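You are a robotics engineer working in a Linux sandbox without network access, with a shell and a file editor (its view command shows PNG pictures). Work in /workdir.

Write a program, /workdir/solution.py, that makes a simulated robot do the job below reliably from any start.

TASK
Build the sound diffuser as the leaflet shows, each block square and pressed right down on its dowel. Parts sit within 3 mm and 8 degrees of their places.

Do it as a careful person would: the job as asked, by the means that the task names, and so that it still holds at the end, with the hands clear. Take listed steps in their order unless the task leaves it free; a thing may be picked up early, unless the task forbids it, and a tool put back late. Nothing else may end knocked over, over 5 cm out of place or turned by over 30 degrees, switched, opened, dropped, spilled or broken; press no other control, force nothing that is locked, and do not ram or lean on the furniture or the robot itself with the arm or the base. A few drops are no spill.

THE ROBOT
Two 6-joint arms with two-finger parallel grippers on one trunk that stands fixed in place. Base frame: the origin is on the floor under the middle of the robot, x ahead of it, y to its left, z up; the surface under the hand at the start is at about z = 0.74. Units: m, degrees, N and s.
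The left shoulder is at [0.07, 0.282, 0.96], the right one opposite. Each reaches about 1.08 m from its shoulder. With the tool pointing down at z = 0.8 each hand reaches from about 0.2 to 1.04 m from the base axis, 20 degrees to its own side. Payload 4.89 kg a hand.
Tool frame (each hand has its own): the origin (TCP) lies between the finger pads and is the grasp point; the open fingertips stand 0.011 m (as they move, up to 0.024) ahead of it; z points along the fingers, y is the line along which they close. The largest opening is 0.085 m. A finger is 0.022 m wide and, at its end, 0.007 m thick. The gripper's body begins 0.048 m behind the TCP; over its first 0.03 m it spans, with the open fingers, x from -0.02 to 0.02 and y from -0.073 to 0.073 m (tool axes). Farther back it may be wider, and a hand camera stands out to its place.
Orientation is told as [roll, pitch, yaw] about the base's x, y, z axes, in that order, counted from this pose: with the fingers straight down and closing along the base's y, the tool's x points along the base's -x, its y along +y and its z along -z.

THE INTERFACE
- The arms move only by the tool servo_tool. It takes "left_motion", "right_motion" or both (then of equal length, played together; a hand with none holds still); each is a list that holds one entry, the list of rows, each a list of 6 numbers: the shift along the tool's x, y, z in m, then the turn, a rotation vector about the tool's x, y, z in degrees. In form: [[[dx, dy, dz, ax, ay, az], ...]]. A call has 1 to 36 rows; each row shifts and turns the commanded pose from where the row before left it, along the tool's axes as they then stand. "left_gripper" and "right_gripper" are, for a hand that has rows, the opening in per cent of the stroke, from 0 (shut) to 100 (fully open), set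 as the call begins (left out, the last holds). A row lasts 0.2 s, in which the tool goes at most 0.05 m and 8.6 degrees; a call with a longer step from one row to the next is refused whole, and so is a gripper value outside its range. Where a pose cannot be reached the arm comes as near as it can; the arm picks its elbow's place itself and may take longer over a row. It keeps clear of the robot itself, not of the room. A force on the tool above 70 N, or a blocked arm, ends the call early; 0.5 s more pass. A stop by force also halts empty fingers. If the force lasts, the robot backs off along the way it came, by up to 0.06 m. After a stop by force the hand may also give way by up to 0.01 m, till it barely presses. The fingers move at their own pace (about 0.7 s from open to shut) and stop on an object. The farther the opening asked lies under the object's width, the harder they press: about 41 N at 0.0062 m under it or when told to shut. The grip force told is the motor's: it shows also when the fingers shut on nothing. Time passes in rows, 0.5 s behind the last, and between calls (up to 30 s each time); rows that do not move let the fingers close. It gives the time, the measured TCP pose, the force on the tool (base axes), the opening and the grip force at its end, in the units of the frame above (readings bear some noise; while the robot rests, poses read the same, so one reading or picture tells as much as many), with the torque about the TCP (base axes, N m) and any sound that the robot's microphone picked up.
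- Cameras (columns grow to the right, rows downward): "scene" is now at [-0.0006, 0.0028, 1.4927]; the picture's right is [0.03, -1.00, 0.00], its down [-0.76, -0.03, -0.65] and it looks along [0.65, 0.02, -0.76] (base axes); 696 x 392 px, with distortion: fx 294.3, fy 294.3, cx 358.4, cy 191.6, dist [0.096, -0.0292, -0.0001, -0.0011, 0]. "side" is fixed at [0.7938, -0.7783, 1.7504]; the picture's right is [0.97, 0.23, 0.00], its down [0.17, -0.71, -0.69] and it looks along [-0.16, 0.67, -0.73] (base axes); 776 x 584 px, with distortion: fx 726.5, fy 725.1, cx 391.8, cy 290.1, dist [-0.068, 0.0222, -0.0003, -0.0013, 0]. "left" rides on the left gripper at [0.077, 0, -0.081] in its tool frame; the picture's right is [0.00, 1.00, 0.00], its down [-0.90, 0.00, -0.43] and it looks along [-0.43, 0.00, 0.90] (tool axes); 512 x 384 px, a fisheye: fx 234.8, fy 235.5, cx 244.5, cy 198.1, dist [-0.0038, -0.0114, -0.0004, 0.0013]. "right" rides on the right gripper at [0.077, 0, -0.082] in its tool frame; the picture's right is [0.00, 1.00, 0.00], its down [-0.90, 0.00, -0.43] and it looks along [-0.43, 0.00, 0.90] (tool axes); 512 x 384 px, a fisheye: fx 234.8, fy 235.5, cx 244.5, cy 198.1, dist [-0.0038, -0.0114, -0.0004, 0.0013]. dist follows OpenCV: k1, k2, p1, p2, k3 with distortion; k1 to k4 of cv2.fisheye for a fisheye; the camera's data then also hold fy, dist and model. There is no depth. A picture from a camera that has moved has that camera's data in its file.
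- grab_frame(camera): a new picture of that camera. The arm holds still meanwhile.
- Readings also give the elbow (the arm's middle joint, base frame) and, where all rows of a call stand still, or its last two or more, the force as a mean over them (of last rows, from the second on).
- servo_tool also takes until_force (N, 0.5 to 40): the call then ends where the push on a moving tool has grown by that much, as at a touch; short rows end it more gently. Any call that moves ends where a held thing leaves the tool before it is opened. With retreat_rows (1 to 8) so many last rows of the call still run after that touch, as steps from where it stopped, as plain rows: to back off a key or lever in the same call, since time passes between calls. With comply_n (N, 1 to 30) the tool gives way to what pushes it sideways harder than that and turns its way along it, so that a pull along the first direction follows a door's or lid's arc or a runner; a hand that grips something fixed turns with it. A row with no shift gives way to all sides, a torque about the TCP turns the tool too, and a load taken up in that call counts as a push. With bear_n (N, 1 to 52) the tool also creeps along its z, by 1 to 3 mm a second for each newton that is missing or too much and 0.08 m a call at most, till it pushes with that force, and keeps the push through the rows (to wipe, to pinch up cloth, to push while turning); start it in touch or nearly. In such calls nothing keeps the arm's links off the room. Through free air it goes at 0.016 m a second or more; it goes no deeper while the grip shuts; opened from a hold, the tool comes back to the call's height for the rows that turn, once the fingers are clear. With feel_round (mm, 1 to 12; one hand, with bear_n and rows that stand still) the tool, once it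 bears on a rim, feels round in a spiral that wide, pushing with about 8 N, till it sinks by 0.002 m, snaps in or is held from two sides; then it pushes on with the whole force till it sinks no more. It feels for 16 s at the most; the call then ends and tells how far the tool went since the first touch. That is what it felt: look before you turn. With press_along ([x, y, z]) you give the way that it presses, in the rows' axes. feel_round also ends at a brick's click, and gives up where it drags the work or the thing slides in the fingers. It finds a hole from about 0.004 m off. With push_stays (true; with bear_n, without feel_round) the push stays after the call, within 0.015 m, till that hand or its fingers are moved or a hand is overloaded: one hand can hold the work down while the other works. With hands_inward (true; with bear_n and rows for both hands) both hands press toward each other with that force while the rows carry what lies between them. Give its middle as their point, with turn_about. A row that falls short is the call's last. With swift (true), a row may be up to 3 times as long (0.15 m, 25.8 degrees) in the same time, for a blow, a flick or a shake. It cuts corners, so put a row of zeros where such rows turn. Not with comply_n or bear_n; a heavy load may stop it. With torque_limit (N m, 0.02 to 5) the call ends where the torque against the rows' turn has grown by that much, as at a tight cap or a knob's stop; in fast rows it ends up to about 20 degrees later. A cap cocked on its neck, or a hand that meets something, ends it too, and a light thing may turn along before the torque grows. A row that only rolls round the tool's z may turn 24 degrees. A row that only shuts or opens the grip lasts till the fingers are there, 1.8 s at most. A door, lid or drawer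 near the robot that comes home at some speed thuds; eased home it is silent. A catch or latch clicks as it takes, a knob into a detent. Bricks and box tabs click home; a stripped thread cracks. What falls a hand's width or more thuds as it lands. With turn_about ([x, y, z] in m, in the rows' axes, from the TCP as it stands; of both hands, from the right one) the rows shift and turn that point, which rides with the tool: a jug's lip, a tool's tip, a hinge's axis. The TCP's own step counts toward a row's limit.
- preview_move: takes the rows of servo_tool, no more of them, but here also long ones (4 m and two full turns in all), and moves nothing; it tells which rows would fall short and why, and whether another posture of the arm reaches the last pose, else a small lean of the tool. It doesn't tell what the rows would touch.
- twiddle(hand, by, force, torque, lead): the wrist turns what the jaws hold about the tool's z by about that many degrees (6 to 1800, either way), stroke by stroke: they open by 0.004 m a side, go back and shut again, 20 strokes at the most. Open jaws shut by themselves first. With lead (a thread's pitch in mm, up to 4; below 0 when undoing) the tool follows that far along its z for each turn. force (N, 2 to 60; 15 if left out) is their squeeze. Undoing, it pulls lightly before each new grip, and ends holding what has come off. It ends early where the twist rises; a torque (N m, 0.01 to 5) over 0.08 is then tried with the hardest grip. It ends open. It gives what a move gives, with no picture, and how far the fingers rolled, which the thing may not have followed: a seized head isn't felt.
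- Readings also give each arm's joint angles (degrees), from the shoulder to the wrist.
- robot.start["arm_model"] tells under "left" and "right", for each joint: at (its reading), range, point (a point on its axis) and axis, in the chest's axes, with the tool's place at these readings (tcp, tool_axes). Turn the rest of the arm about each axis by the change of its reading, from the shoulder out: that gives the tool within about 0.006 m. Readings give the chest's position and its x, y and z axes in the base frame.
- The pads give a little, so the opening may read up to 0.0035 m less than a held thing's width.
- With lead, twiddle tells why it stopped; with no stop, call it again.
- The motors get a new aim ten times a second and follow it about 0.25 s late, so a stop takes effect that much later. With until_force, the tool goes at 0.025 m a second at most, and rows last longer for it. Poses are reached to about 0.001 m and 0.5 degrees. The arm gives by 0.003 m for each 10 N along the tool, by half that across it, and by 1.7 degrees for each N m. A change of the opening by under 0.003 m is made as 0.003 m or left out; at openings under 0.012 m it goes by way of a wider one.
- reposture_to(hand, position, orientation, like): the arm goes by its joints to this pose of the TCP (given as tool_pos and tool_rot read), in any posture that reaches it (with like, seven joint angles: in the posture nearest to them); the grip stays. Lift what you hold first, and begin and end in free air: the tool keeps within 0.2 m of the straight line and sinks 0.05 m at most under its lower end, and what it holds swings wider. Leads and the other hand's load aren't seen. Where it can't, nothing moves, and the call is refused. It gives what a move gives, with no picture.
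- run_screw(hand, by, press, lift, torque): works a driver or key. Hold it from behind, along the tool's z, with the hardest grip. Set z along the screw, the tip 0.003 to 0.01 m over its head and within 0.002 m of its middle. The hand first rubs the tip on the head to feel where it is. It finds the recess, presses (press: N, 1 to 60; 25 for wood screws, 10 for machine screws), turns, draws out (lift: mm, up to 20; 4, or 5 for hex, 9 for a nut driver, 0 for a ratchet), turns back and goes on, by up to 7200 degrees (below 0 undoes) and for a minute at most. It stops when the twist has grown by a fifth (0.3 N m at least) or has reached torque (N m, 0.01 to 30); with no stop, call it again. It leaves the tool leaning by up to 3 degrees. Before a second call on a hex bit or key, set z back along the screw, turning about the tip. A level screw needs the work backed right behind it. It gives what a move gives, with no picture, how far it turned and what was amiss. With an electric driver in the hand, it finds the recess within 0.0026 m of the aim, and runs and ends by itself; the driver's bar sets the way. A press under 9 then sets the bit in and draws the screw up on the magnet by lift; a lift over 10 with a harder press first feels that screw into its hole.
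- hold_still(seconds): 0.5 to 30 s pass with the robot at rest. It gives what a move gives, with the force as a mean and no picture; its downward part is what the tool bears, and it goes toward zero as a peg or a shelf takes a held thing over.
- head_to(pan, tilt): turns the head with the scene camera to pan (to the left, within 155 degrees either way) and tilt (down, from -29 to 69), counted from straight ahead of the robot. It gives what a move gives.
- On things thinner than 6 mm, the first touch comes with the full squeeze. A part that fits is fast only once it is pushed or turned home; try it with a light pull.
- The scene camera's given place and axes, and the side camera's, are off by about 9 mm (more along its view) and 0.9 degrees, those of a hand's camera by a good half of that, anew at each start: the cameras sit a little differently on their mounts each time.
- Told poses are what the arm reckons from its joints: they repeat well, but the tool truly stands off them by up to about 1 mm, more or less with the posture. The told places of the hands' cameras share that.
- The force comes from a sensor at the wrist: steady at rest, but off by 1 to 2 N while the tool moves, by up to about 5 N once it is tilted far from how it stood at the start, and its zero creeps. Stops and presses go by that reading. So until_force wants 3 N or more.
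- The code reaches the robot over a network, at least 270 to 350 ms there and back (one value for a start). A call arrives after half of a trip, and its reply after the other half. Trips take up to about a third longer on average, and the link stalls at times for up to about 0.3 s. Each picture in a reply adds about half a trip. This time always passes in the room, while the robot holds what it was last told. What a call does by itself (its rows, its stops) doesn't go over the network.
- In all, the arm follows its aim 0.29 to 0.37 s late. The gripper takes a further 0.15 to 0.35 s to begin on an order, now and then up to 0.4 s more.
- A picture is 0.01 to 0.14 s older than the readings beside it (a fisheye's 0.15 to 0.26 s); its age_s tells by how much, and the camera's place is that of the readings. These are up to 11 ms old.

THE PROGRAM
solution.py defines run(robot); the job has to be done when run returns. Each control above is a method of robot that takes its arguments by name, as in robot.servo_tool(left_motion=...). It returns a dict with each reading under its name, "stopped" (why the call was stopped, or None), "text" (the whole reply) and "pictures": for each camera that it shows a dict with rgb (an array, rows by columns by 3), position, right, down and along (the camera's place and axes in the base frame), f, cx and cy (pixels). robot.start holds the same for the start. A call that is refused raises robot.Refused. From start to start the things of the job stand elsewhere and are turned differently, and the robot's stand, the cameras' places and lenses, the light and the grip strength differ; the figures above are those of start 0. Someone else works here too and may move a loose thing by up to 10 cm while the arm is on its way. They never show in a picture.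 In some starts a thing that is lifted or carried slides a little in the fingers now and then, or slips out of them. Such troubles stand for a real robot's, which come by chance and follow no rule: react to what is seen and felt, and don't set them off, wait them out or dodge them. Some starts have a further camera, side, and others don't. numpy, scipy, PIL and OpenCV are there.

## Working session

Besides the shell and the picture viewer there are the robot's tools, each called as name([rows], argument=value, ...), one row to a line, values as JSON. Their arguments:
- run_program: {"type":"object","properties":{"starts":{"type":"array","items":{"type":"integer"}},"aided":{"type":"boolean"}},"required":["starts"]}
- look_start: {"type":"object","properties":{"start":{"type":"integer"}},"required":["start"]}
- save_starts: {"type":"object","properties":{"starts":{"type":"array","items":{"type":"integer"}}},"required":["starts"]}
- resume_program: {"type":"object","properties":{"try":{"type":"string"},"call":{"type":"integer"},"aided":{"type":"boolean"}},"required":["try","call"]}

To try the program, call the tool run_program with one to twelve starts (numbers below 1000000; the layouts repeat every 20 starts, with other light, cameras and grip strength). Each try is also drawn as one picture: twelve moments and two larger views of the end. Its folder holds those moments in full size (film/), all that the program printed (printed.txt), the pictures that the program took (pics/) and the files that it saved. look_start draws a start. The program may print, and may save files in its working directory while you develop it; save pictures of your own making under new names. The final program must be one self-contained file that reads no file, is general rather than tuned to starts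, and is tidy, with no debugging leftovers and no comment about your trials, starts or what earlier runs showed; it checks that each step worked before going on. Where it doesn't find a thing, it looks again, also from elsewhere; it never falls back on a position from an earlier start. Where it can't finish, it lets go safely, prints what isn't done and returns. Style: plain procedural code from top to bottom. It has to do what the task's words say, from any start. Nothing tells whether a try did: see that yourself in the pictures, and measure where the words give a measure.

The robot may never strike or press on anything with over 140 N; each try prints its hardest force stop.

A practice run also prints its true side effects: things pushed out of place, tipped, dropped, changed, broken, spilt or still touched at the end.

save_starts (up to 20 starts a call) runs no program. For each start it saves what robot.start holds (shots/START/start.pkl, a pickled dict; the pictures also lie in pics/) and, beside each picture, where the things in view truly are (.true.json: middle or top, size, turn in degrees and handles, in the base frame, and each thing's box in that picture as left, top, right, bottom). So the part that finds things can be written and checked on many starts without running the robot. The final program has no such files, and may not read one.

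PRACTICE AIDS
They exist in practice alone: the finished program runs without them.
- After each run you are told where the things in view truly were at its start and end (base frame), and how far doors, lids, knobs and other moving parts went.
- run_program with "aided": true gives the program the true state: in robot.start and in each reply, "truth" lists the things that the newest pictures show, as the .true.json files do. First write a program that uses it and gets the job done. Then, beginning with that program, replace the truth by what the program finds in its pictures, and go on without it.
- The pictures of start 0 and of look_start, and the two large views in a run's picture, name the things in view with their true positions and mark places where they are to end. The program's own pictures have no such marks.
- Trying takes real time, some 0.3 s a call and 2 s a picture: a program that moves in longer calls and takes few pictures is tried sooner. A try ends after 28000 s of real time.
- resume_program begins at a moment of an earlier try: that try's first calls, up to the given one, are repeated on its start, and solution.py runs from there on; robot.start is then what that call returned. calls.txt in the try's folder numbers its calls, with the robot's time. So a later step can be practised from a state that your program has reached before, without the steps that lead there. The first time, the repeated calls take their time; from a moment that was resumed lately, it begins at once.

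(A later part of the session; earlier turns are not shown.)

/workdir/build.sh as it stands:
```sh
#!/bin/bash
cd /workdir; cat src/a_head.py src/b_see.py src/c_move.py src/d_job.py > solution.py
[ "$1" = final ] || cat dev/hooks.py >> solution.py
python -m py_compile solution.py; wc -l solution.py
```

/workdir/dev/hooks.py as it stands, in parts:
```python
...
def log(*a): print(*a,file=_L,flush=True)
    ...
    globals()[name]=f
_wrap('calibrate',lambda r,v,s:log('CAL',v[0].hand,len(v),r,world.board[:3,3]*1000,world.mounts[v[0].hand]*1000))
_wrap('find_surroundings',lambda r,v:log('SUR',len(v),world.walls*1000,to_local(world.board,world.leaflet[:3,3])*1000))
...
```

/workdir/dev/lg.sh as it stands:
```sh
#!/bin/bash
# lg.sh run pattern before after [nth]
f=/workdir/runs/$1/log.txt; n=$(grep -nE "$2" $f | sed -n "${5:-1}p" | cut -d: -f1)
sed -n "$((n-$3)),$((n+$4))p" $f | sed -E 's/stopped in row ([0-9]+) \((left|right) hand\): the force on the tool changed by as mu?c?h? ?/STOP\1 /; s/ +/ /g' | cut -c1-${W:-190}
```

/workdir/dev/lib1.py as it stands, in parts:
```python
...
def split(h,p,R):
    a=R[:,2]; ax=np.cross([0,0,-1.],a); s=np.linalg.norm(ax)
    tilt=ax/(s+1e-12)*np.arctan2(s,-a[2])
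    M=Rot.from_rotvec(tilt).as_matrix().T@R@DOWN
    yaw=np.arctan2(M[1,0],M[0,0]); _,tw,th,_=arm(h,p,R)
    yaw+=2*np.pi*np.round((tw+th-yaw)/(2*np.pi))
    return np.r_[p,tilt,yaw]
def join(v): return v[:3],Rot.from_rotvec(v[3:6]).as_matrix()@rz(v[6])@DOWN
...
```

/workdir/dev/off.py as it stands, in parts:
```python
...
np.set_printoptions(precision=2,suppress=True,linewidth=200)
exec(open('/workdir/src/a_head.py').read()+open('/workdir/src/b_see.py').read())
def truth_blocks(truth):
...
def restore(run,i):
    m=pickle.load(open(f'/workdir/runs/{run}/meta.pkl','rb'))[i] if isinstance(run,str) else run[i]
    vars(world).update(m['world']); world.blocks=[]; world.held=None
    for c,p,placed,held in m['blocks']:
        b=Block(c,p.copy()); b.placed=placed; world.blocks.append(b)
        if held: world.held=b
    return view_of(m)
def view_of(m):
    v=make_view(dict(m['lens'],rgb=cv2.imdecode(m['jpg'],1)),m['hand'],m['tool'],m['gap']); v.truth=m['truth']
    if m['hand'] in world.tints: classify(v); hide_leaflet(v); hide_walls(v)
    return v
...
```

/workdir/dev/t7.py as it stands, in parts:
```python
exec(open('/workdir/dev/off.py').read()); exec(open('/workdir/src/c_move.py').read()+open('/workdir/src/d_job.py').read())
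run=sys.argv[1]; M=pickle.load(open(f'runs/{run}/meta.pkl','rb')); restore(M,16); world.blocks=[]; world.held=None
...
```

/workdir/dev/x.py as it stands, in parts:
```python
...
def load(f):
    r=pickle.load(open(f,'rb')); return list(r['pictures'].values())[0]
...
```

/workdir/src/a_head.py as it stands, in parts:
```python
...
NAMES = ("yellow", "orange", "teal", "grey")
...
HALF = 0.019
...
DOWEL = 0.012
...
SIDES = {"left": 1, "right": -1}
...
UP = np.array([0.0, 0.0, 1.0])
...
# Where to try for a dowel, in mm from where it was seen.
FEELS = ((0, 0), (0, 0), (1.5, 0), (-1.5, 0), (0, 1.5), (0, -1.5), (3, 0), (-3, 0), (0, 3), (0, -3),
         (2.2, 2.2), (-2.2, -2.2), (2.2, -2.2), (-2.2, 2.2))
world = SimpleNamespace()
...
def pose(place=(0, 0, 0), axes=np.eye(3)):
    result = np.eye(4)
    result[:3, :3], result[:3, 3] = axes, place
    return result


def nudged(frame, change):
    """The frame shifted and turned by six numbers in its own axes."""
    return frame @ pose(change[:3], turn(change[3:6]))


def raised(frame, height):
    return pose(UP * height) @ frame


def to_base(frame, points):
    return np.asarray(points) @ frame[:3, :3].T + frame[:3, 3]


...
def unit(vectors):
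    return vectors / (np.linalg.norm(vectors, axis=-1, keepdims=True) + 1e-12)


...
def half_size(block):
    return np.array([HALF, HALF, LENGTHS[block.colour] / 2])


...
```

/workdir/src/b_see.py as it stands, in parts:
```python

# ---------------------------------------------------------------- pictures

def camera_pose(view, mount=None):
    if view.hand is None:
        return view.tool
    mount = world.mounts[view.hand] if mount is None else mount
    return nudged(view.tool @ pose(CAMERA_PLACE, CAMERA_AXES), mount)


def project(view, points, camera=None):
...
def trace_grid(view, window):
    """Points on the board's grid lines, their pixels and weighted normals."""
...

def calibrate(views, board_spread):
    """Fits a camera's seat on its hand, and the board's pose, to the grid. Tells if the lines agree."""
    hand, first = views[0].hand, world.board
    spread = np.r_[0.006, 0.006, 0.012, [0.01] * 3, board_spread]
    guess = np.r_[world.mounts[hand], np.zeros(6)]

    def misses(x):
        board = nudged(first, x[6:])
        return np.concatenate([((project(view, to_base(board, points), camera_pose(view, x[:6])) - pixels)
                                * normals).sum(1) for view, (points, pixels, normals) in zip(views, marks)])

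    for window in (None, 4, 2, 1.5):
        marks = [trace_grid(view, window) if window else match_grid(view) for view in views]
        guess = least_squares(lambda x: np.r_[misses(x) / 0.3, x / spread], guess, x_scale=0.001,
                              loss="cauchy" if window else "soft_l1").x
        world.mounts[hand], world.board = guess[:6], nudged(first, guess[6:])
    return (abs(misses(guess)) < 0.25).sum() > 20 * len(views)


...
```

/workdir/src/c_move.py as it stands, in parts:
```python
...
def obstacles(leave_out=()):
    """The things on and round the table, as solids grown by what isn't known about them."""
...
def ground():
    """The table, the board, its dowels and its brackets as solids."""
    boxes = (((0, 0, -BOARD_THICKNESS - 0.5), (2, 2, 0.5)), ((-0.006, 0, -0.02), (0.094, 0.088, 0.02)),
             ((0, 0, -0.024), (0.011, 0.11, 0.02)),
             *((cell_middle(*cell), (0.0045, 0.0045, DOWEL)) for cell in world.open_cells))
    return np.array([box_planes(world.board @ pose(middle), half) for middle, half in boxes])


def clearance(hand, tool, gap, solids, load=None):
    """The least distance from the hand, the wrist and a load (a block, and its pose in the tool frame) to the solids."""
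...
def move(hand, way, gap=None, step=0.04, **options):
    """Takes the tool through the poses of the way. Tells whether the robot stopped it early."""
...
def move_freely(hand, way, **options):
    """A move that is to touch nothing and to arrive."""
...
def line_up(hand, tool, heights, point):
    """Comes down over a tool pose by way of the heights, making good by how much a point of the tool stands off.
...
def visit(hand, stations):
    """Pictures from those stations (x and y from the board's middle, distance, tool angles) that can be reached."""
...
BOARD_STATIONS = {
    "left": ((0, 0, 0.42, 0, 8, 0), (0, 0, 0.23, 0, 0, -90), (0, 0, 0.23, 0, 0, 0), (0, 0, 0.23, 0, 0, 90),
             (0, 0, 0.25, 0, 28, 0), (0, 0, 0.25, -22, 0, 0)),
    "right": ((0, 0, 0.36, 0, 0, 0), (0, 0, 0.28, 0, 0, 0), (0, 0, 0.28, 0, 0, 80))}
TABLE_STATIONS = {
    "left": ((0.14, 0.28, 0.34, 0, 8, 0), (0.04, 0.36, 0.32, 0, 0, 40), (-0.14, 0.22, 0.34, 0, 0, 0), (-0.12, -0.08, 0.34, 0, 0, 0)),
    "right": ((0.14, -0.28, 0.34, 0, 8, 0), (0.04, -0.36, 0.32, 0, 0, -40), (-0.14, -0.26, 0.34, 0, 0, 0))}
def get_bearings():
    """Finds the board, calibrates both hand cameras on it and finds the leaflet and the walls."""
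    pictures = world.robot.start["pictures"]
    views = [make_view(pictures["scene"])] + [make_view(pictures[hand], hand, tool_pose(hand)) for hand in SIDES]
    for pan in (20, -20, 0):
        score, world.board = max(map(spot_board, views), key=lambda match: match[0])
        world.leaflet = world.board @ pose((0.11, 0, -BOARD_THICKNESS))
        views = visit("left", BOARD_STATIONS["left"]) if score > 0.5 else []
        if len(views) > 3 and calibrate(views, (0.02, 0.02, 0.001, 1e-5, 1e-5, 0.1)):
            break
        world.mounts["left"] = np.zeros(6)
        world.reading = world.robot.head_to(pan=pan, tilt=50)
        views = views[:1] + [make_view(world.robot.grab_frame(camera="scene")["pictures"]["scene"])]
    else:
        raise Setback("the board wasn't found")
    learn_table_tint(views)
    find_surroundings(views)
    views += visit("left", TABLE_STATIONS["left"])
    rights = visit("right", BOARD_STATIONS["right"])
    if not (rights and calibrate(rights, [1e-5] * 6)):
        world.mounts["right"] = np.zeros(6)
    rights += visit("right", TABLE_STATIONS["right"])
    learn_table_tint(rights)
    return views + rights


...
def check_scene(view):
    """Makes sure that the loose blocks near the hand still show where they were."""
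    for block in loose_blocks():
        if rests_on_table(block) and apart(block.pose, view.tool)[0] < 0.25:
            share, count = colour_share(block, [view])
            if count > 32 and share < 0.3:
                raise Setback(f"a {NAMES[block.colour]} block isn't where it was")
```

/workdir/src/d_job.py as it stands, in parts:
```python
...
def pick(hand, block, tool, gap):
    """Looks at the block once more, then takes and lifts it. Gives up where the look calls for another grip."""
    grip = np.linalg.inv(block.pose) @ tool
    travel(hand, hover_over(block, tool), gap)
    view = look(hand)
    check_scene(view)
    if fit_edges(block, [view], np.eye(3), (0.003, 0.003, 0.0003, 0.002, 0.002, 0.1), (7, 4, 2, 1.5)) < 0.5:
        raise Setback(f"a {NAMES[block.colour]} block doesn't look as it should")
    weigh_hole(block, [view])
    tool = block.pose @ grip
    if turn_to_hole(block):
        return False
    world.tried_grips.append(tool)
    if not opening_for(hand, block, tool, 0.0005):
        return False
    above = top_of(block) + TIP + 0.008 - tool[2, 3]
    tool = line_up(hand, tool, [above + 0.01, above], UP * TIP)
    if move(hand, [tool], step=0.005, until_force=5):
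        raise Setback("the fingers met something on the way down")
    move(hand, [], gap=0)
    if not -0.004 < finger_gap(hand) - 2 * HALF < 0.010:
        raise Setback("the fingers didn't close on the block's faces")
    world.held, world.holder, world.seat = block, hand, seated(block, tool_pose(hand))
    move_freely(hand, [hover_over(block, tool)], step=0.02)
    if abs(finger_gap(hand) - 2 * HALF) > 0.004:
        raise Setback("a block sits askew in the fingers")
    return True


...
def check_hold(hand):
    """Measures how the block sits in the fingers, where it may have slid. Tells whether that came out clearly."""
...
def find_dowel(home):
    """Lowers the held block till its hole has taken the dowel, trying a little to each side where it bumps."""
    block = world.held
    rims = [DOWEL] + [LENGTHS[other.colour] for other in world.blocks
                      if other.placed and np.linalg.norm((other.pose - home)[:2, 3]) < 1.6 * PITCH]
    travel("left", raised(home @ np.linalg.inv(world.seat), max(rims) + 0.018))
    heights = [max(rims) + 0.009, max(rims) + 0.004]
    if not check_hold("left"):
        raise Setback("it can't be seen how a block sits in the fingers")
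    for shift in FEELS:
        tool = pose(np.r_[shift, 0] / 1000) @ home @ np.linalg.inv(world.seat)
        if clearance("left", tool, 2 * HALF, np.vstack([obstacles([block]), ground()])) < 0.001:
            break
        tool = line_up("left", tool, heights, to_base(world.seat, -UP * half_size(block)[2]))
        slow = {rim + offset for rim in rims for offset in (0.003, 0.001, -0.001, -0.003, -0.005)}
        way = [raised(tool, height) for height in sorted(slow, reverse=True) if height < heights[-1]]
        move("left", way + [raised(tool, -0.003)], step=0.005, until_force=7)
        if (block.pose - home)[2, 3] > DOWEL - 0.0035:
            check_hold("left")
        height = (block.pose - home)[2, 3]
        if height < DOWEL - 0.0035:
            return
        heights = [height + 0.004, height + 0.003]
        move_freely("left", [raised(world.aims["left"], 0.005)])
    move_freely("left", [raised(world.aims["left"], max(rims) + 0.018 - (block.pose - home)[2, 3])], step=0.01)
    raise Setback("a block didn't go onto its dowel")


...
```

run_program(starts=[0,5,13,15], aided=true)

```text
start 0: the program ran to its end; ended at 1002 s after 460 calls; force stops 0; side effects: none; picture: runs/009_start0/film.png
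truly, at the start (base frame, m): yellow diffuser block middle [0.558, 0.21, 0.755], turned -68.0 degrees; yellow diffuser block middle [0.493, 0.056, 0.755], turned -134.0 degrees; yellow diffuser block middle [0.442, 0.207, 0.755], turned -104.0 degrees; orange diffuser block middle [0.656, 0.33, 0.767], turned -104.0 degrees; orange diffuser block middle [0.576, -0.168, 0.767], turned -64.0 degrees; orange diffuser block middle [0.711, 0.414, 0.759], turned -109.0 degrees; orange diffuser block middle [0.656, -0.186, 0.759], turned -125.0 degrees; teal diffuser block middle [0.874, 0.379, 0.759], turned 15.0 degrees; teal diffuser block middle [0.844, -0.16, 0.759], turned 151.0 degrees; teal diffuser block middle [0.667, 0.241, 0.759], turned 166.0 degrees; teal diffuser block middle [0.646, -0.077, 0.78], turned -97.0 degrees; grey diffuser block middle [0.738, 0.247, 0.792], turned -93.0 degrees; grey diffuser block middle [0.73, -0.03, 0.759], turned 11.0 degrees; grey diffuser block middle [0.736, 0.309, 0.792], turned -108.0 degrees; grey diffuser block middle [0.743, -0.116, 0.792], turned -113.0 degrees; diffuser leaflet middle [0.914, 0.111, 0.873], turned -93.0 degrees
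truly, at the end (base frame, m): yellow diffuser block middle [0.607, 0.11, 0.767], turned -90.0 degrees; yellow diffuser block middle [0.647, 0.15, 0.767], turned -90.0 degrees; yellow diffuser block middle [0.687, 0.03, 0.767], turned -90.0 degrees; orange diffuser block middle [0.727, 0.07, 0.78], turned -90.0 degrees; orange diffuser block middle [0.687, 0.11, 0.779], turned 0.0 degrees; orange diffuser block middle [0.607, 0.15, 0.78], turned 90.0 degrees; orange diffuser block middle [0.647, 0.03, 0.78], turned 90.0 degrees; teal diffuser block middle [0.607, 0.03, 0.792], turned 90.0 degrees; teal diffuser block middle [0.647, 0.11, 0.792], turned 90.0 degrees; teal diffuser block middle [0.687, 0.07, 0.792], turned 90.0 degrees; teal diffuser block middle [0.727, 0.15, 0.792], turned -90.0 degrees; grey diffuser block middle [0.687, 0.15, 0.805], turned -90.0 degrees; grey diffuser block middle [0.607, 0.07, 0.805], turned 90.0 degrees; grey diffuser block middle [0.727, 0.03, 0.805], turned 180.0 degrees; grey diffuser block middle [0.727, 0.11, 0.805], turned -90.0 degrees; preamp valve middle [0.615, -0.492, 0.775], turned -90.0 degrees
Looking again: the fingers didn't close on the block's faces.
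All fifteen blocks are pressed home.
calls 460 pics 85 real 840

start 5: the program ran to its end; ended at 1020 s after 466 calls; force stops 0; side effects: none; picture: runs/009_start5/film.png
truly, at the start (base frame, m): yellow diffuser block middle [0.535, 0.238, 0.755], turned -57.0 degrees; yellow diffuser block middle [0.492, 0.044, 0.755], turned -155.0 degrees; yellow diffuser block middle [0.573, 0.339, 0.755], turned -104.0 degrees; orange diffuser block middle [0.673, 0.358, 0.759], turned 178.0 degrees; orange diffuser block middle [0.598, -0.172, 0.767], turned -98.0 degrees; orange diffuser block middle [0.608, 0.464, 0.759], turned -57.0 degrees; orange diffuser block middle [0.648, -0.251, 0.767], turned -95.0 degrees; teal diffuser block middle [0.771, 0.401, 0.78], turned -109.0 degrees; teal diffuser block middle [0.739, -0.225, 0.759], turned 36.0 degrees; teal diffuser block middle [0.65, 0.253, 0.78], turned -92.0 degrees; teal diffuser block middle [0.681, -0.058, 0.78], turned -77.0 degrees; grey diffuser block middle [0.74, 0.229, 0.792], turned -60.0 degrees; grey diffuser block middle [0.751, -0.058, 0.792], turned -81.0 degrees; grey diffuser block middle [0.743, 0.328, 0.792], turned -118.0 degrees; grey diffuser block middle [0.719, -0.125, 0.792], turned -99.0 degrees
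truly, at the end (base frame, m): yellow diffuser block middle [0.607, 0.11, 0.767], turned -89.0 degrees; yellow diffuser block middle [0.647, 0.15, 0.767], turned -89.0 degrees; yellow diffuser block middle [0.687, 0.03, 0.767], turned -89.0 degrees; orange diffuser block middle [0.687, 0.11, 0.78], turned 90.0 degrees; orange diffuser block middle [0.727, 0.07, 0.779], turned -89.0 degrees; orange diffuser block middle [0.607, 0.15, 0.78], turned 90.0 degrees; orange diffuser block middle [0.647, 0.03, 0.78], turned -179.0 degrees; teal diffuser block middle [0.687, 0.07, 0.792], turned -90.0 degrees; teal diffuser block middle [0.607, 0.03, 0.792], turned 90.0 degrees; teal diffuser block middle [0.727, 0.15, 0.792], turned -90.0 degrees; teal diffuser block middle [0.647, 0.11, 0.792], turned -179.0 degrees; grey diffuser block middle [0.608, 0.07, 0.805], turned -90.0 degrees; grey diffuser block middle [0.687, 0.15, 0.804], turned -90.0 degrees; grey diffuser block middle [0.727, 0.03, 0.804], turned -90.0 degrees; grey diffuser block middle [0.728, 0.11, 0.805], turned -90.0 degrees; preamp valve middle [0.615, -0.492, 0.775], turned -90.0 degrees
All fifteen blocks are pressed home.
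calls 466 pics 82 real 911

start 13: the program ran to its end; ended at 1047 s after 455 calls; force stops 0; side effects: none; picture: runs/009_start13/film.png
truly, at the start (base frame, m): yellow diffuser block middle [0.534, 0.252, 0.755], turned 60.0 degrees; yellow diffuser block middle [0.531, -0.052, 0.755], turned -114.0 degrees; yellow diffuser block middle [0.601, 0.308, 0.755], turned -81.0 degrees; orange diffuser block middle [0.678, 0.321, 0.767], turned -92.0 degrees; orange diffuser block middle [0.754, -0.178, 0.759], turned 87.0 degrees; orange diffuser block middle [0.572, 0.429, 0.759], turned 87.0 degrees; orange diffuser block middle [0.684, -0.33, 0.759], turned 143.0 degrees; teal diffuser block middle [0.785, 0.372, 0.759], turned 90.0 degrees; teal diffuser block middle [0.815, -0.204, 0.78], turned -99.0 degrees; teal diffuser block middle [0.65, 0.245, 0.78], turned -89.0 degrees; teal diffuser block middle [0.54, 0.033, 0.78], turned -99.0 degrees; grey diffuser block middle [0.785, 0.185, 0.792], turned -86.0 degrees; grey diffuser block middle [0.743, -0.021, 0.759], turned -1.0 degrees; grey diffuser block middle [0.742, 0.27, 0.792], turned -113.0 degrees; grey diffuser block middle [0.691, -0.135, 0.792], turned -95.0 degrees; filter capacitor middle [0.677, -0.492, 0.783], turned -90.0 degrees
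truly, at the end (base frame, m): yellow diffuser block middle [0.687, 0.03, 0.767], turned 90.0 degrees; yellow diffuser block middle [0.647, 0.15, 0.767], turned -180.0 degrees; yellow diffuser block middle [0.607, 0.11, 0.767], turned -90.0 degrees; orange diffuser block middle [0.727, 0.07, 0.78], turned -180.0 degrees; orange diffuser block middle [0.607, 0.15, 0.779], turned 90.0 degrees; orange diffuser block middle [0.687, 0.11, 0.78], turned 90.0 degrees; orange diffuser block middle [0.647, 0.03, 0.78], turned 90.0 degrees; teal diffuser block middle [0.647, 0.11, 0.792], turned 90.0 degrees; teal diffuser block middle [0.607, 0.03, 0.792], turned -89.0 degrees; teal diffuser block middle [0.727, 0.15, 0.792], turned -90.0 degrees; teal diffuser block middle [0.687, 0.07, 0.792], turned -90.0 degrees; grey diffuser block middle [0.727, 0.11, 0.805], turned -90.0 degrees; grey diffuser block middle [0.607, 0.07, 0.805], turned 91.0 degrees; grey diffuser block middle [0.727, 0.03, 0.805], turned -89.0 degrees; grey diffuser block middle [0.687, 0.15, 0.805], turned -90.0 degrees; preamp valve middle [0.615, -0.492, 0.775], turned -90.0 degrees
Looking again: a orange block isn't where it was.
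All fifteen blocks are pressed home.
calls 455 pics 85 real 904

start 15: the program ran to its end; ended at 1120 s after 504 calls; force stops 0; side effects: none; picture: runs/009_start15/film.png
truly, at the start (base frame, m): yellow diffuser block middle [0.576, 0.174, 0.755], turned -98.0 degrees; yellow diffuser block middle [0.62, -0.069, 0.755], turned 44.0 degrees; yellow diffuser block middle [0.688, 0.231, 0.755], turned -52.0 degrees; orange diffuser block middle [0.752, 0.317, 0.767], turned -74.0 degrees; orange diffuser block middle [0.726, -0.163, 0.767], turned -118.0 degrees; orange diffuser block middle [0.659, 0.416, 0.767], turned -106.0 degrees; orange diffuser block middle [0.769, -0.307, 0.759], turned 106.0 degrees; teal diffuser block middle [0.914, 0.375, 0.759], turned -100.0 degrees; teal diffuser block middle [0.925, -0.224, 0.759], turned -56.0 degrees; teal diffuser block middle [0.758, 0.244, 0.78], turned -84.0 degrees; teal diffuser block middle [0.728, -0.051, 0.759], turned 36.0 degrees; grey diffuser block middle [0.829, 0.223, 0.759], turned 27.0 degrees; grey diffuser block middle [0.82, -0.047, 0.759], turned -160.0 degrees; grey diffuser block middle [0.846, 0.315, 0.792], turned -75.0 degrees; grey diffuser block middle [0.84, -0.133, 0.792], turned -101.0 degrees
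truly, at the end (base frame, m): yellow diffuser block middle [0.787, 0.03, 0.767], turned -89.0 degrees; yellow diffuser block middle [0.747, 0.15, 0.767], turned 90.0 degrees; yellow diffuser block middle [0.707, 0.11, 0.767], turned -89.0 degrees; orange diffuser block middle [0.787, 0.11, 0.779], turned 1.0 degrees; orange diffuser block middle [0.827, 0.07, 0.779], turned -89.0 degrees; orange diffuser block middle [0.747, 0.03, 0.779], turned 91.0 degrees; orange diffuser block middle [0.707, 0.15, 0.779], turned 91.0 degrees; teal diffuser block middle [0.787, 0.07, 0.792], turned 90.0 degrees; teal diffuser block middle [0.707, 0.03, 0.792], turned 91.0 degrees; teal diffuser block middle [0.827, 0.15, 0.792], turned -89.0 degrees; teal diffuser block middle [0.747, 0.11, 0.792], turned 90.0 degrees; grey diffuser block middle [0.828, 0.03, 0.805], turned 91.0 degrees; grey diffuser block middle [0.787, 0.15, 0.804], turned 90.0 degrees; grey diffuser block middle [0.827, 0.11, 0.805], turned -89.0 degrees; grey diffuser block middle [0.707, 0.07, 0.805], turned -179.0 degrees; preamp valve middle [0.715, -0.492, 0.775], turned -90.0 degrees
All fifteen blocks are pressed home.
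calls 504 pics 84 real 965
```

```bash
cd /workdir; cat > dev/st.py <<'EOF'
import sys,re,glob,numpy as np
for d in sorted(sum((glob.glob(f'/workdir/runs/{p}*') for p in sys.argv[1:]),[])):
    try: L=open(d+'/log.txt').read().split('\n')
    except OSError: continue
    pecks=[];ph=0;slides=[];marks=[];ins=False;lined=[];shift=0
    for l in L:
        if l.startswith('INSERT '): pecks.append(0); ins=True
        if l.startswith(('FILLED','SETBACK','PRESS_HOME')): ins=False
        if "{'force': 7" in l and ins: pecks[-1]+=1
        if l.startswith('PRESS_HOME'): ph+=1
        if l.startswith('SETDOWN'): shift+=1
        m=re.match(r'\s+mark ([\d.]+) slid \[(.*?)\] ([\d.]+)',l)
        if m:
            marks.append(float(m[1])); v=np.array(m[2].split(),float)
            if np.linalg.norm(v)>3 or float(m[3])>3: slides.append((round(float(np.linalg.norm(v))),round(float(m[3]))))
        m=re.match(r'\s+lined \[(.*?)\]',l)
        if m and ins: lined.append(np.linalg.norm(np.array(m[1].split(),float)))
    print(d.split('/')[-1],'pecks',''.join('%x'%p for p in pecks),'press',ph,'setdowns',shift,'minmark',min(marks or [0]),'slides',slides,'lined %.1f/%.1f'%(np.median(lined or [0]),max(lined or [0])),[l[8:] for l in L if l.startswith('SETBACK')])
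EOF
python dev/st.py 009; W=170 dev/lg.sh 009_start0 SETBACK 11 2; echo; W=170 dev/lg.sh 009_start13 SETBACK 5 1
```

```text
009_start0 pecks 111111111111121 press 0 setdowns 12 minmark 1.77 slides [] lined 0.4/0.9 ["the fingers didn't close on the block's faces"]
009_start13 pecks 114111111111121 press 0 setdowns 11 minmark 1.79 slides [(3, 1)] lined 0.4/0.8 ["a orange block isn't where it was"]
009_start15 pecks 111112311121121 press 3 setdowns 14 minmark 1.79 slides [] lined 0.5/0.9 []
009_start5 pecks 422114114241121 press 1 setdowns 8 minmark 1.75 slides [(1, 4), (1, 5)] lined 0.4/1.1 []
FILLED (2, 1)
PICK left teal [873.3 379.5 760.4] up0.00 [ -9.9 -24. 14.8] 0.06
 303 l 13 {'ipper': 71} [843.2 373.9 834.2] [-10. -23.9 14.5] F [1.2 1.1 0.7] g60.5 t668/548
 304 pic 57 left
 scene [(1.0, 't', 64)]
 fit 0.81 share 1.00 moved [ 0.5 -0.6 0.2] [-0. -0. 0.] err [-1. -0.2 1.2] (yaw 15.0 tilt 90)
 305 l 3 [843.5 375. 819.7] [-10. -23.9 14.5] F [1. 0.8 0.2] g60.5 t670/551
 306 l 3 [842.7 374.8 810. ] [-10. -23.9 14.5] F [1. 0. 0.1] g60.5 t671/551
 lined [-0.1 -0.2] corr [-0.8 1.8]
 307 l 7 {'force': 5} [842.6 374.8 781.3] [-10. -23.9 14.5] F [1.4 0.5 0.4] g60.5 t673/553
 308 l 1 {'ipper': 0} [842.6 374.8 781.3] [-10. -23.9 14.5] F [1.3 0.4 0.4] g0.0 t675/554
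SETBACK the fingers didn't close on the block's faces
 309 l 10 [842. 375.2 941.7] [-10. -24.1 14.6] F [1.4 0.7 0. ] g0.0 t678/556
 310 l 15 {'ipper': 100} [ 694. 89.3 1079.1] [ 0. 7.9 -0.3] F [ 0.7 -0.9 0.4] g85.3 t682/560

FILLED (0, 2)
PICK left orange [571. 429.1 759.5] up0.00 [ -0. -12. 86.6] 0.06
 111 l 18 {'ipper': 71} [572.1 426.9 834.1] [ 0.1 -12.1 86. ] F [ 0.3 -0.9 0.9] g60.0 t247/198
 112 pic 27 left
 scene [(0.11, 'o', 64), (1.0, 't', 52)]
SETBACK a orange block isn't where it was
 113 l 1 {'ipper': 71} [572.2 426.9 834. ] [ 0. -12.1 86.5] F [ 0.1 -0.2 1.2] g60.3 t249/200
```

```bash
cd /workdir; W=160 dev/lg.sh 009_start15 "INSERT \(" 12 22 13
```

```text
 414 l 5 [517. 95.3 899. ] [ 0.5 -35.2 -89.4] F [-0.9 -0.3 0.1] g60.8 t908/770
PICK left grey [517.5 86.9 791.2] up1.00 staged [0. 0. 0.7] 0.06
 415 l 18 {'ipper': 71} [518. 86.9 898.8] [ 0. -0.2 0.8] F [-0.7 0.6 -0.1] g60.8 t913/773
 416 pic 71 left
 scene [(1.0, 'g', 64)]
 fit 0.97 share 1.00 moved [ 0.4 0.7 -0. ] [-0. -0. -0.3] err [-0.9 0.7 -0.8] (yaw 91.0 tilt 0)
 417 l 3 [517.2 87.8 884.7] [ 0. -0.2 0.8] F [-0.6 0.3 -0.3] g60.8 t915/775
 418 l 3 [517.1 87.9 874.5] [ 0. -0.2 0.8] F [-0.5 0.5 -0.3] g60.8 t916/776
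 lined [0.1 0.3] corr [-0.7 -0.1]
 419 l 7 {'force': 5} [517.3 87.8 848. ] [ 0. -0.2 0.8] F [-0.7 0.5 -0.3] g60.8 t919/778
 420 l 1 {'ipper': 0} [517.3 87.7 848.1] [ 0. -0.2 0.8] F [-0.6 0.3 -0.3] g38.5 t921/780
 421 l 4 [516.9 87.9 898.9] [ 0. -0.2 0.8] F [-0.7 0.3 -2.5] g38.5 t923/781
INSERT (0, 3)
 422 l 13 [827.9 31.3 958.9] [-0.3 -0.4 0.8] F [-0.2 0.4 -0.8] g38.5 t927/785
 423 pic 72 left
 mark 1.88 slid [-0.1 0.1 -0. ] 0.2
 HOLD True [ 0.3 0.1 56.9] [ -0.4 0.2 -57.3] err [-0. 1.1 -2. ] (yaw 91.0 tilt 1)
 424 l 2 [826.5 31.1 950.4] [-0.3 -0.4 0.8] F [-0.3 0.2 -1.4] g38.5 t928/788
 425 l 2 [827.4 32.1 944.8] [-0.3 -0.4 0.8] F [-0.3 0.6 -1.4] g38.5 t930/789
 lined [0.2 0.5] corr [-0.1 0.8]
 426 l 32 {'force': 7} [827.5 31.5 865.8] [-0.4 -0.3 0.8] F [-0.6 -0.3 -4.2] g38.5 STOP31 t937/797
 427 l 24 {'force': 24} [829.3 30.7 847.2] [-0.2 -1.2 0.8] F [-1.7 0.3 18.8] g38.5 ['heard: snap'] t943/803
 428 l 1 {'ipper': 61} [830.4 30.3 847.1] [-0.1 -1.3 0.8] F [ 0.3 0.2 -0.5] g52.8 t945/804
 429 l 4 [828.5 32.1 879.9] [-0.2 -0.8 0.8] F [-0.7 0.5 -1.1] g52.8 t946/805
 430 l 2 [830.9 30.1 892.5] [-0.2 -0.8 0.8] F [-0.5 0.9 -0.2] g52.8 t948/806
FILLED (0, 3)
PICK left grey [820.5 -46.1 757.9] up-0.00 [ -0.2 -12. 20.6] 0.06
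 431 l 8 {'ipper': 71} [785.9 -58.7 832. ] [ 0. -11.7 20.4] F [-0.1 0.2 -0.6] g60.8 t951/808
 432 pic 73 left
 scene [(1.0, 'g', 44), (1.0, 'g', 60)]
 fit 0.88 share 1.00 moved [ 1.9 0.3 -0.4] [-0.1 -0. -0.2] err [-1.4 0.5 -1.1] (yaw -160.0 tilt 90)
 433 l 3 [784.3 -59.8 818.1] [ 0. -11.7 20.4] F [-0.6 0.1 -0.7] g60.8 t953/811
 434 l 3 [784.4 -58.7 808. ] [ -0.1 -11.7 20.4] F [-0.4 -0.3 -1.4] g60.8 t954/812
 lined [-0. 0.7] corr [0.6 0.2]
 435 l 9 {'force': 5} [784.3 -58.7 773.5] [ 0. -11.7 20.4] F [-0.6 0.2 -0.8] g60.8 t957/814
```

```bash
cd /workdir; W=120 dev/lg.sh 009_start0 "^BLOCKS" 0 7 2;  W=120 dev/lg.sh 009_start13 "^BLOCKS" 0 12 2 | grep -E "BLOCKS|orange"; W=150 dev/lg.sh 009_start5 "INSERT \(" 0 32 1; grep -E "^CAL" runs/009_start*/log.txt | cut -c1-140
```

```text
BLOCKS 15 
 grey [730.2 -30.4 760. ] up0.00 h0 1.75 err [ 0.2 -0.4 1. ] (yaw 11.0 tilt 90) 
 grey [735.5 309. 792.7] up1.00 h0 1.79 err [-0.5 0. 0.7] (yaw -108.0 tilt 0) 
 grey [ 742.6 -115.1 793.4] up1.00 h0 1.85 err [-0.4 0.9 1.4] (yaw -113.0 tilt 0) 
 teal [895. 428.8 760.1] up0.00 h1 1.84 err [-1. 0.8 1.1] (yaw 43.0 tilt 90) 
 grey [738.1 247.2 792.8] up1.00 h0 1.74 err [0.1 0.2 0.8] (yaw -93.0 tilt 0)
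PICK left teal [895. 428.8 760.1] up0.00 [ 0. -24. 20.1] 0.06
 330 r 11 [ 419.7 -420. 1049.2] [-0.1 0.1 -0.3] F [0.6 0.1 0.3] g85.3 t721/597
BLOCKS 15 
 orange [ 685.2 -330.1 758.5] up-0.00 h0 1.78 err [ 1.2 -0.1 -0.5] (yaw 143.0 tilt 90) 
 orange [572.5 331.3 759.9] up0.00 h1 1.77 err [-0.5 0.3 0.9] (yaw 84.0 tilt 90) 
 orange [ 754.4 -177.3 759.2] up0.00 h0 1.79 err [0.4 0.7 0.2] (yaw 87.0 tilt 90)
PICK left orange [572.5 331.3 759.9] up0.00 [ 0. 0. 84.1] 0.06
INSERT (1, 3)
 43 l 15 [689.7 29.5 814.5] [ 0. -0.1 0.7] F [-1.3 -0.9 0.2] g38.4 t106/92
 44 pic 17 left
 mark 1.90 slid [ 0.5 0.3 -0.1] 0.4
 HOLD True [ 0.8 0.3 18.2] [ 0.1 0. -57.3] err [-1.1 -0.2 0.3] (yaw -89.0 tilt 0)
 45 l 2 [689.4 30.3 805.3] [ 0. -0.1 0.7] F [-0.9 -0.8 0.1] g38.4 t107/95
 46 l 2 [688.6 29.5 800.1] [ 0. -0.1 0.7] F [-0.2 -0.9 0.5] g38.4 t109/96
 lined [-0.6 -0.3] corr [-1.2 0.2]
 47 l 9 {'force': 7} [687.8 30.1 795.1] [0.1 0.1 0.7] F [-2.4 -0.4 0.4] g38.4 STOP5 t111/97
 48 pic 18 left
 mark 1.85 slid [ 0.1 -0. -0.2] 0.2
 HOLD True [ 0.9 0.3 18. ] [ -0. 0.1 -57.3] err [-0.1 0.4 0.1] (yaw -89.0 tilt 1)
 49 l 2 [688.8 30. 800.8] [0. 0.1 0.7] F [-0.8 -0.8 0.2] g38.4 t113/100
 50 l 2 [689.7 30.3 799.8] [0. 0.1 0.7] F [-0.5 -0.6 0.5] g38.4 t114/101
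 51 l 2 [688.8 29. 798.8] [0. 0.1 0.7] F [-0.1 -1. 0. ] g38.4 t116/102
 lined [-0.6 -0.9] corr [-1. -0.4]
 52 l 7 {'force': 7} [688.1 29.9 795.7] [0.1 0.3 0.7] F [-2.9 0.5 1.2] g38.4 STOP4 t117/103
 53 pic 19 left
 mark 1.85 slid [ 0. -0. -0.1] 0.2
 HOLD True [ 0.9 0.3 17.9] [ -0.2 0.1 -57.3] err [-0.9 0.2 0.8] (yaw -89.0 tilt 2)
 54 l 2 [689.2 28.8 800.6] [0. 0.1 0.7] F [-0.4 -0.7 0. ] g38.4 t119/105
 55 l 2 [690.9 30.1 799.8] [ 0.1 -0.4 0.7] F [-0.2 -1.3 -0.8] g38.4 t120/106
 56 l 2 [690.7 29.9 798.6] [ 0.1 -0.4 0.7] F [-0.1 -0.3 -0.6] g38.4 t122/107
 lined [0. 0.1] corr [-1. 0.3]
 57 l 8 {'force': 7} [691. 30.2 796.9] [ 0.1 -0.4 0.7] F [ 0.8 -0.6 0.7] g38.4 STOP5 t124/109
 58 pic 20 left
 mark 1.90 slid [ 0.1 -0. 0. ] 0.3
 HOLD True [ 1. 0.3 17.9] [ -0.5 0.1 -57.3] err [-0.9 0.5 -0. ] (yaw -89.0 tilt 2)
 59 l 2 [690.7 30. 802.2] [ 0.1 -0.4 0.7] F [-0.9 -1.1 -0.4] g38.4 t126/111
 60 l 2 [687.9 30. 801.2] [ 0.1 -0.4 0.7] F [-0.1 -0.6 0.1] g38.4 t127/112
 61 l 2 [687.6 29.9 800.1] [ 0.1 -0.4 0.7] F [-0.4 -0.3 -0.3] g38.4 t128/113
 lined [-0.3 0.1] corr [-1.1 -0. ]
 62 l 8 {'force': 7} [687.8 29.9 791.6] [ 0.1 -0.4 0.7] F [-0.1 -0.6 -3.1] g38.4 STOP7 t131/114
runs/009_start0/log.txt:CAL left 6 True [666.9  89.9 752.3] [ 5.4  1.2  1.8 -5.6  2.7  2.9]
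runs/009_start0/log.txt:CAL right 3 True [666.9  89.9 752.3] [ -1.7   3.2 -10.9   3.2  -8.1  -8.3]
runs/009_start13/log.txt:CAL left 6 True [667.2  90.2 752.5] [ -1.2   3.8  -6.7 -12.4  11.8 -18.1]
runs/009_start13/log.txt:CAL right 3 True [667.2  89.8 752.5] [ 0.2 -1.7 12.1 -5.5  9.4 -6. ]
runs/009_start15/log.txt:CAL left 6 True [766.1  90.3 750.7] [-4.4  2.1 13.1 -6.3  9.7 -2.1]
runs/009_start15/log.txt:CAL right 3 True [766.6  90.3 750.7] [  0.1  -1.6  12.4  -2.8   8.8 -12.5]
runs/009_start5/log.txt:CAL left 6 True [667.   90.  752.2] [ 3.6 -1.1 -0.4 -1.8  6.7 -2.6]
runs/009_start5/log.txt:CAL right 3 True [668.   90.  752.2] [ 0.8 -5.6 -6.3 -2.6 -2.3 -1.1]
```

```bash
cd /workdir; cat > dev/t8.py <<'EOF'
exec(open('/workdir/dev/off.py').read())
def rep(tag,ok):
    b=world.board; c=np.array([0.617+0.05*round((b[0,3]-.617)/.05),0.09+0.05*round((b[1,3]-.09)/.05),.752])
    return '%s %d %s yaw %.2f'%(tag,ok,((b[:3,3]-c)*1000).round(1),np.degrees(np.arctan2(b[1,0],b[0,0])))
for run in sys.argv[1:]:
    M=pickle.load(open(f'runs/{run}/meta.pkl','rb')); restore(M,16); world.blocks=[]; world.held=None
    V=[view_of(m) for m in M[:10]]; out=[rep('old',1)]
    for idx in ([0,1,2,3,4,5,8,9],[0,1,2,3,4,5,6,7,8,9],[0,1,2,3,8,9]):
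        restore(M,16); vs=[V[i] for i in idx]
        mg=match_grid
        def match_grid(v): return trace_grid(v,4)
        b0=world.board; m0=world.mounts['left'].copy()
        out.append(rep(str(len(idx)),calibrate(vs,(0.02,0.02,0.002,1e-5,1e-5,0.1)))); match_grid=mg; world.mounts['left']=m0
    print(run,' | '.join(out))
EOF
export OMP_NUM_THREADS=1; python dev/t8.py 006_start1 009_start0 009_start5 009_start13 009_start15
```

```text
006_start1 old 1 [-0.2 -0.   0.1] yaw 0.23 | 8 1 [-0.1 -0.2  0.1] yaw 0.03 | 10 1 [-0.1 -0.2  0.1] yaw -0.04 | 6 1 [-0.1 -0.2 -0.9] yaw 0.03
009_start0 old 1 [-0.1 -0.1  0.3] yaw 0.17 | 8 1 [-0.1 -0.1  0.3] yaw 0.03 | 10 1 [-0.1 -0.1  0.3] yaw -0.02 | 6 1 [-0.1 -0.1  1.8] yaw 0.04
009_start5 old 1 [ 1.  -0.   0.2] yaw 0.45 | 8 1 [0.  0.  0.2] yaw 0.01 | 10 1 [0.  0.  0.2] yaw -0.04 | 6 1 [ 0.  -0.   0.2] yaw -0.01
009_start13 old 1 [ 0.2 -0.2  0.5] yaw 0.27 | 8 1 [0.2 0.2 0.5] yaw -0.04 | 10 1 [0.2 0.2 0.5] yaw 0.00 | 6 1 [0.2 0.2 1.1] yaw -0.05
009_start15 old 1 [-0.4  0.3 -1.3] yaw 0.68 | 8 1 [-0.7  0.2 -1.3] yaw 0.07 | 10 1 [-0.7  0.2 -1.3] yaw 0.14 | 6 1 [-0.7  0.2  5. ] yaw 0.11
```

```bash
cd /workdir; python - <<'EOF'
def sub(f,a,b):
    s=open(f).read(); assert s.count(a)==1,(f,a,s.count(a)); open(f,'w').write(s.replace(a,b))
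def cut(f,a,b,new):
    s=open(f).read(); i=s.index(a); j=s.index(b,i) if b else len(s); open(f,'w').write(s[:i]+new+s[j:])
A,B,C,D=['src/'+x for x in ('a_head.py','b_see.py','c_move.py','d_job.py')]
cut(B,'def calibrate(','# ------','''def calibrate(views, windows):
    """Fits a camera's seat on its hand to the board's grid, and with the left one the board's pose as well.

    A window of None searches for the whole grid. Tells whether the lines agree in the end.
    """
    hand, first = views[0].hand, world.board
    spread = np.r_[0.006, 0.006, 0.012, [0.01] * 3, np.array([0.02, 0.02, 0.001, 0, 0, 0.1]) * (hand == "left")]
    guess = np.r_[world.mounts[hand] / spread[:6], np.zeros(6)]

    def misses(x):
        mount, change = np.split(x * spread, 2)
        board = nudged(first, change)
        return np.concatenate([((project(view, to_base(board, points), camera_pose(view, mount)) - pixels)
                                * normals).sum(1) for view, (points, pixels, normals) in zip(views, marks)])

    def softened(errors, window):
        return np.sign(errors) * np.sqrt(np.log1p(errors ** 2) if window else 2 * np.hypot(1, errors) - 2)

    for window in windows:
        marks = [trace_grid(view, window) if window else match_grid(view) for view in views]
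        guess = least_squares(lambda x: np.r_[softened(misses(x) / 0.3, window), x], guess).x
        mount, change = np.split(guess * spread, 2)
        world.mounts[hand], world.board = mount, nudged(first, change)
    return (abs(misses(guess)) < 0.25).sum() > 20 * len(views)


''')
sub(C,"calibrate(views, (0.02, 0.02, 0.001, 1e-5, 1e-5, 0.1))","calibrate(views, (None, 4, 2, 1.5))")
sub(C,'''    views += visit("left", TABLE_STATIONS["left"])
    rights = visit("right", BOARD_STATIONS["right"])
    if not (rights and calibrate(rights, [1e-5] * 6)):
        world.mounts["right"] = np.zeros(6)
    rights += visit("right", TABLE_STATIONS["right"])
''','''    views += visit("left", TABLE_STATIONS["left"])
    calibrate(views, (3, 2, 1.5))
    rights = visit("right", BOARD_STATIONS["right"])
    if not (rights and calibrate(rights, (None, 4, 2, 1.5))):
        world.mounts["right"] = np.zeros(6)
    rights += visit("right", TABLE_STATIONS["right"])
    calibrate(rights, (3, 2, 1.5))
''')
cut(D,'''    for shift in FEELS:''','''    move_freely("left", [raised(world.aims["left"], max(rims)''','''    shift, feels = np.zeros(2), list(FEELS)
    for _ in range(len(FEELS) + 4):
        tool = pose(np.r_[shift, 0] / 1000) @ home @ np.linalg.inv(world.seat)
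        if clearance("left", tool, 2 * HALF, np.vstack([obstacles([block]), ground()])) < 0.001:
            break
        tool = line_up("left", tool, heights, to_base(world.seat, -UP * half_size(block)[2]))
        slow = {rim + offset for rim in rims for offset in (0.003, 0.001, -0.001, -0.003, -0.005)}
        way = [raised(tool, height) for height in sorted(slow, reverse=True) if height < heights[-1]]
        unloaded = np.array(world.reading["left_force"][:2])
        move("left", way + [raised(tool, -0.003)], step=0.005, until_force=9)
        push = world.reading["left_force"][:2] - unloaded
        if (block.pose - home)[2, 3] > DOWEL - 0.0035:
            check_hold("left")
        height = (block.pose - home)[2, 3]
        if height < DOWEL - 0.0035:
            return
        heights = [height + 0.005, height + 0.003]
        move_freely("left", [raised(world.aims["left"], 0.006)])
        if np.linalg.norm(push) > 1.3 and np.linalg.norm(shift + 1.2 * unit(push)) < 4:
            shift = shift + 1.2 * unit(push)
        elif feels:
            shift = np.array(feels.pop(0))
''')
sub(A,"FEELS = ((0, 0), (0, 0), (1.5, 0)","FEELS = ((0, 0), (1.5, 0)")
sub(C,'''f"a {NAMES[block.colour]} block isn't where it was"''','''f"one of the {NAMES[block.colour]} blocks isn't where it was"''')
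sub(D,'''f"a {NAMES[block.colour]} block doesn't look as it should"''','''f"one of the {NAMES[block.colour]} blocks doesn't look as it should"''')
sub('dev/hooks.py',"world.board[:3,3]*1000,world.mounts","world.board[:3,3]*1000,'yaw %.2f'%np.degrees(world.board[1,0]),world.mounts")
EOF
cat > dev/t8.py <<'EOF'
exec(open('/workdir/dev/off.py').read())
def rep(tag,ok):
    b=world.board; c=np.array([0.617+0.05*round((b[0,3]-.617)/.05),0.09+0.05*round((b[1,3]-.09)/.05),.752])
    return '%s %d %s yaw %.2f'%(tag,ok,((b[:3,3]-c)*1000).round(1),np.degrees(np.arctan2(b[1,0],b[0,0])))
for run in sys.argv[1:]:
    M=pickle.load(open(f'runs/{run}/meta.pkl','rb')); V=[]
    for i in range(16): V.append(restore(M,i))
    restore(M,0); world.mounts={h:np.zeros(6) for h in SIDES}; t=time.time()
    out=[rep('first',calibrate(V[:6],(None,4,2,1.5))),rep('all',calibrate(V[:10],(3,2,1.5))),rep('r',calibrate(V[10:13],(None,4,2,1.5))),(world.mounts['right']*1000).round(1),calibrate(V[13-3:],(3,2,1.5)),(world.mounts['right']*1000).round(1)]
    print(run,*out,'%.0fs'%(time.time()-t))
EOF
export OMP_NUM_THREADS=1; python dev/t8.py 006_start1 009_start0 009_start5 009_start13 009_start15; grep -h "STOP\|stopped in row" runs/009_start*/log.txt | grep "'force': 7" | head -0; for r in 5 13 15 0; do grep -B2 "{'force': 7" runs/009_start$r/log.txt | grep -A0 "force': 7" | sed -E 's/.*\] F (\[[^]]*\]).*/\1/' | tr -d '\n' | cut -c1-420; echo; done
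```

```text
006_start1 first 1 [-0.2 -0.3  0.1] yaw 0.22 all 1 [-0.1 -0.2  0.1] yaw -0.04 r 1 [-0.1 -0.2  0.1] yaw -0.04 [-2.3 -1.3 -7.6  2.6  8.5  1.4] True [-2.6 -0.4 -7.6  5.7  9.4  1.9] 4s
009_start0 first 1 [-0.1 -0.1  0.3] yaw 0.18 all 1 [-0.1 -0.1  0.3] yaw -0.02 r 1 [-0.1 -0.1  0.3] yaw -0.02 [ -1.8   3.1 -10.9   3.1  -8.7  -5. ] True [ -1.8   3.6 -10.9   4.5  -8.9  -3.6] 4s
009_start5 first 1 [ 0.  -0.   0.2] yaw 0.44 all 1 [0.  0.  0.2] yaw -0.04 r 1 [0.  0.  0.2] yaw -0.04 [  4.1  -4.3  -6.4   3.2 -12.3   4.6] True [ 1.9 -3.8 -6.8  4.4 -6.   5.7] 5s
009_start13 first 1 [0.2 0.2 0.5] yaw 0.07 all 1 [0.2 0.2 0.5] yaw 0.00 r 1 [0.2 0.2 0.5] yaw 0.00 [-0.1 -0.8 12.3 -2.9 10.2 -1.1] True [ 1.3 -1.8 12.3 -6.3  5.4 -1.8] 5s
009_start15 first 1 [-0.9  0.3 -1.3] yaw 0.65 all 1 [-0.7  0.2 -1.3] yaw 0.15 r 1 [-0.7  0.2 -1.3] yaw 0.15 [ 0.3 -1.2 12.3 -1.   6.  -1.5] True [ 0.7 -0.7 12.1  0.8  4.3 -1.7] 5s
[-2.4 -0.4  0.4]--[-2.9  0.5  1.2]--[ 0.8 -0.6  0.7]--[-0.1 -0.6 -3.1]--[-2.9  1.2 -0.3]--[ 0.  -0.3 -1.2]--[-0.7 -1.4  0.8]--[-0.1 -0.8 -3.5]--[-0.5 -1.  -1.7]--[-0.1 -1.7 -1.8]--[-0.5 -0.9  1.2]--[-0.5 -0.9  0.8]--[ 0.  -0.9  0.4]--[-0.4 -0.1 -3.6]--[-0.5  0.8 -3.8]--[-0.2 -0.3 -2.1]--[-0.3 -0.4  0.4]--[ 0.1 -1.2  0.5]--[-0.1 -0.1  0.1]--[ 0.1 -0.6 -5. ]--[-0.4 -0.9  0.8]--[ 0.1 -1.  -4.3]--[-0.5 -0.7 -0.2]--[ 0.1 

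[ 0.5 -0.9 -2.1]--[ 0.9  0.5 -2.3]--[-1.2  1.1  0.5]--[-0.7  0.6  0.6]--[-1.3 -1.6  1.3]--[ 1.6  0.4 -3.2]--[ 0.3 -0.4  0.8]--[ 0.6 -0.2 -2. ]--[ 0.  -1.1 -2.8]--[ 0.9 -0.3 -2.1]--[ 1.2 -0.1  0.3]--[ 0.7  0.  -2.6]--[ 0.5  0.6 -1.5]--[ 1.5 -0.3 -2.5]--[ 2.1 -0.1 -2.5]--[ 0.4  0.  -1.8]--[ 0.8 -0.7  4.7][1.1 0.1 0.4]--[ 1.4 -0.6 -2.1]

[-2.3 -0.4 -2.4]--[ 0.8  0.4 -2.6]--[ 0.   0.6 -3.5]--[ 0.4  0.4 -0.8]--[ 0.4  0.2 -1.5]--[-0.3  1.1 -0.3]--[ 0.  -0.1 -3. ]--[-0.3  0.3  1.9]--[-0.5  1.4 -0.3]--[ 0.4  0.4 -3.3]--[-0.3  0.3 -3.5]--[ 0.   0.3 -2.7]--[-1.   0.7 -3.4]--[-0.4  1.4 -0.8]--[ 0.1  0.7 -4. ]--[-0.1  0.1 -1.8]--[-0.6 -0.3 -4.2]--[1.6 0.6 2.8][ 0.6  0.7 -0.6]--[-0.5  1.2 -4. ]

[ 0.5  0.2 -3.4]--[ 1.  -0.5 -3.3]--[ 0.5  0.5 -3.2]--[ 1.8 -1.  -3.3]--[ 0.5  0.1 -3.4]--[ 0.5  0.2 -3.2]--[ 1.1 -0.3 -2.1]--[ 1.4  0.1 -3.2]--[ 1.1 -0.3 -3.5]--[ 0.8  0.  -2.6]--[ 0.7  0.4 -2.8]--[ 0.7 -0.3 -3. ]--[ 0.4 -0.3 -1.4]--[-0.3 -0.3  4.1][ 0.8 -0.3 -1.3]--[ 1.1  1.2 -2.6]
```

```bash
cd /workdir; ./build.sh
```

```text
1486 solution.py
```

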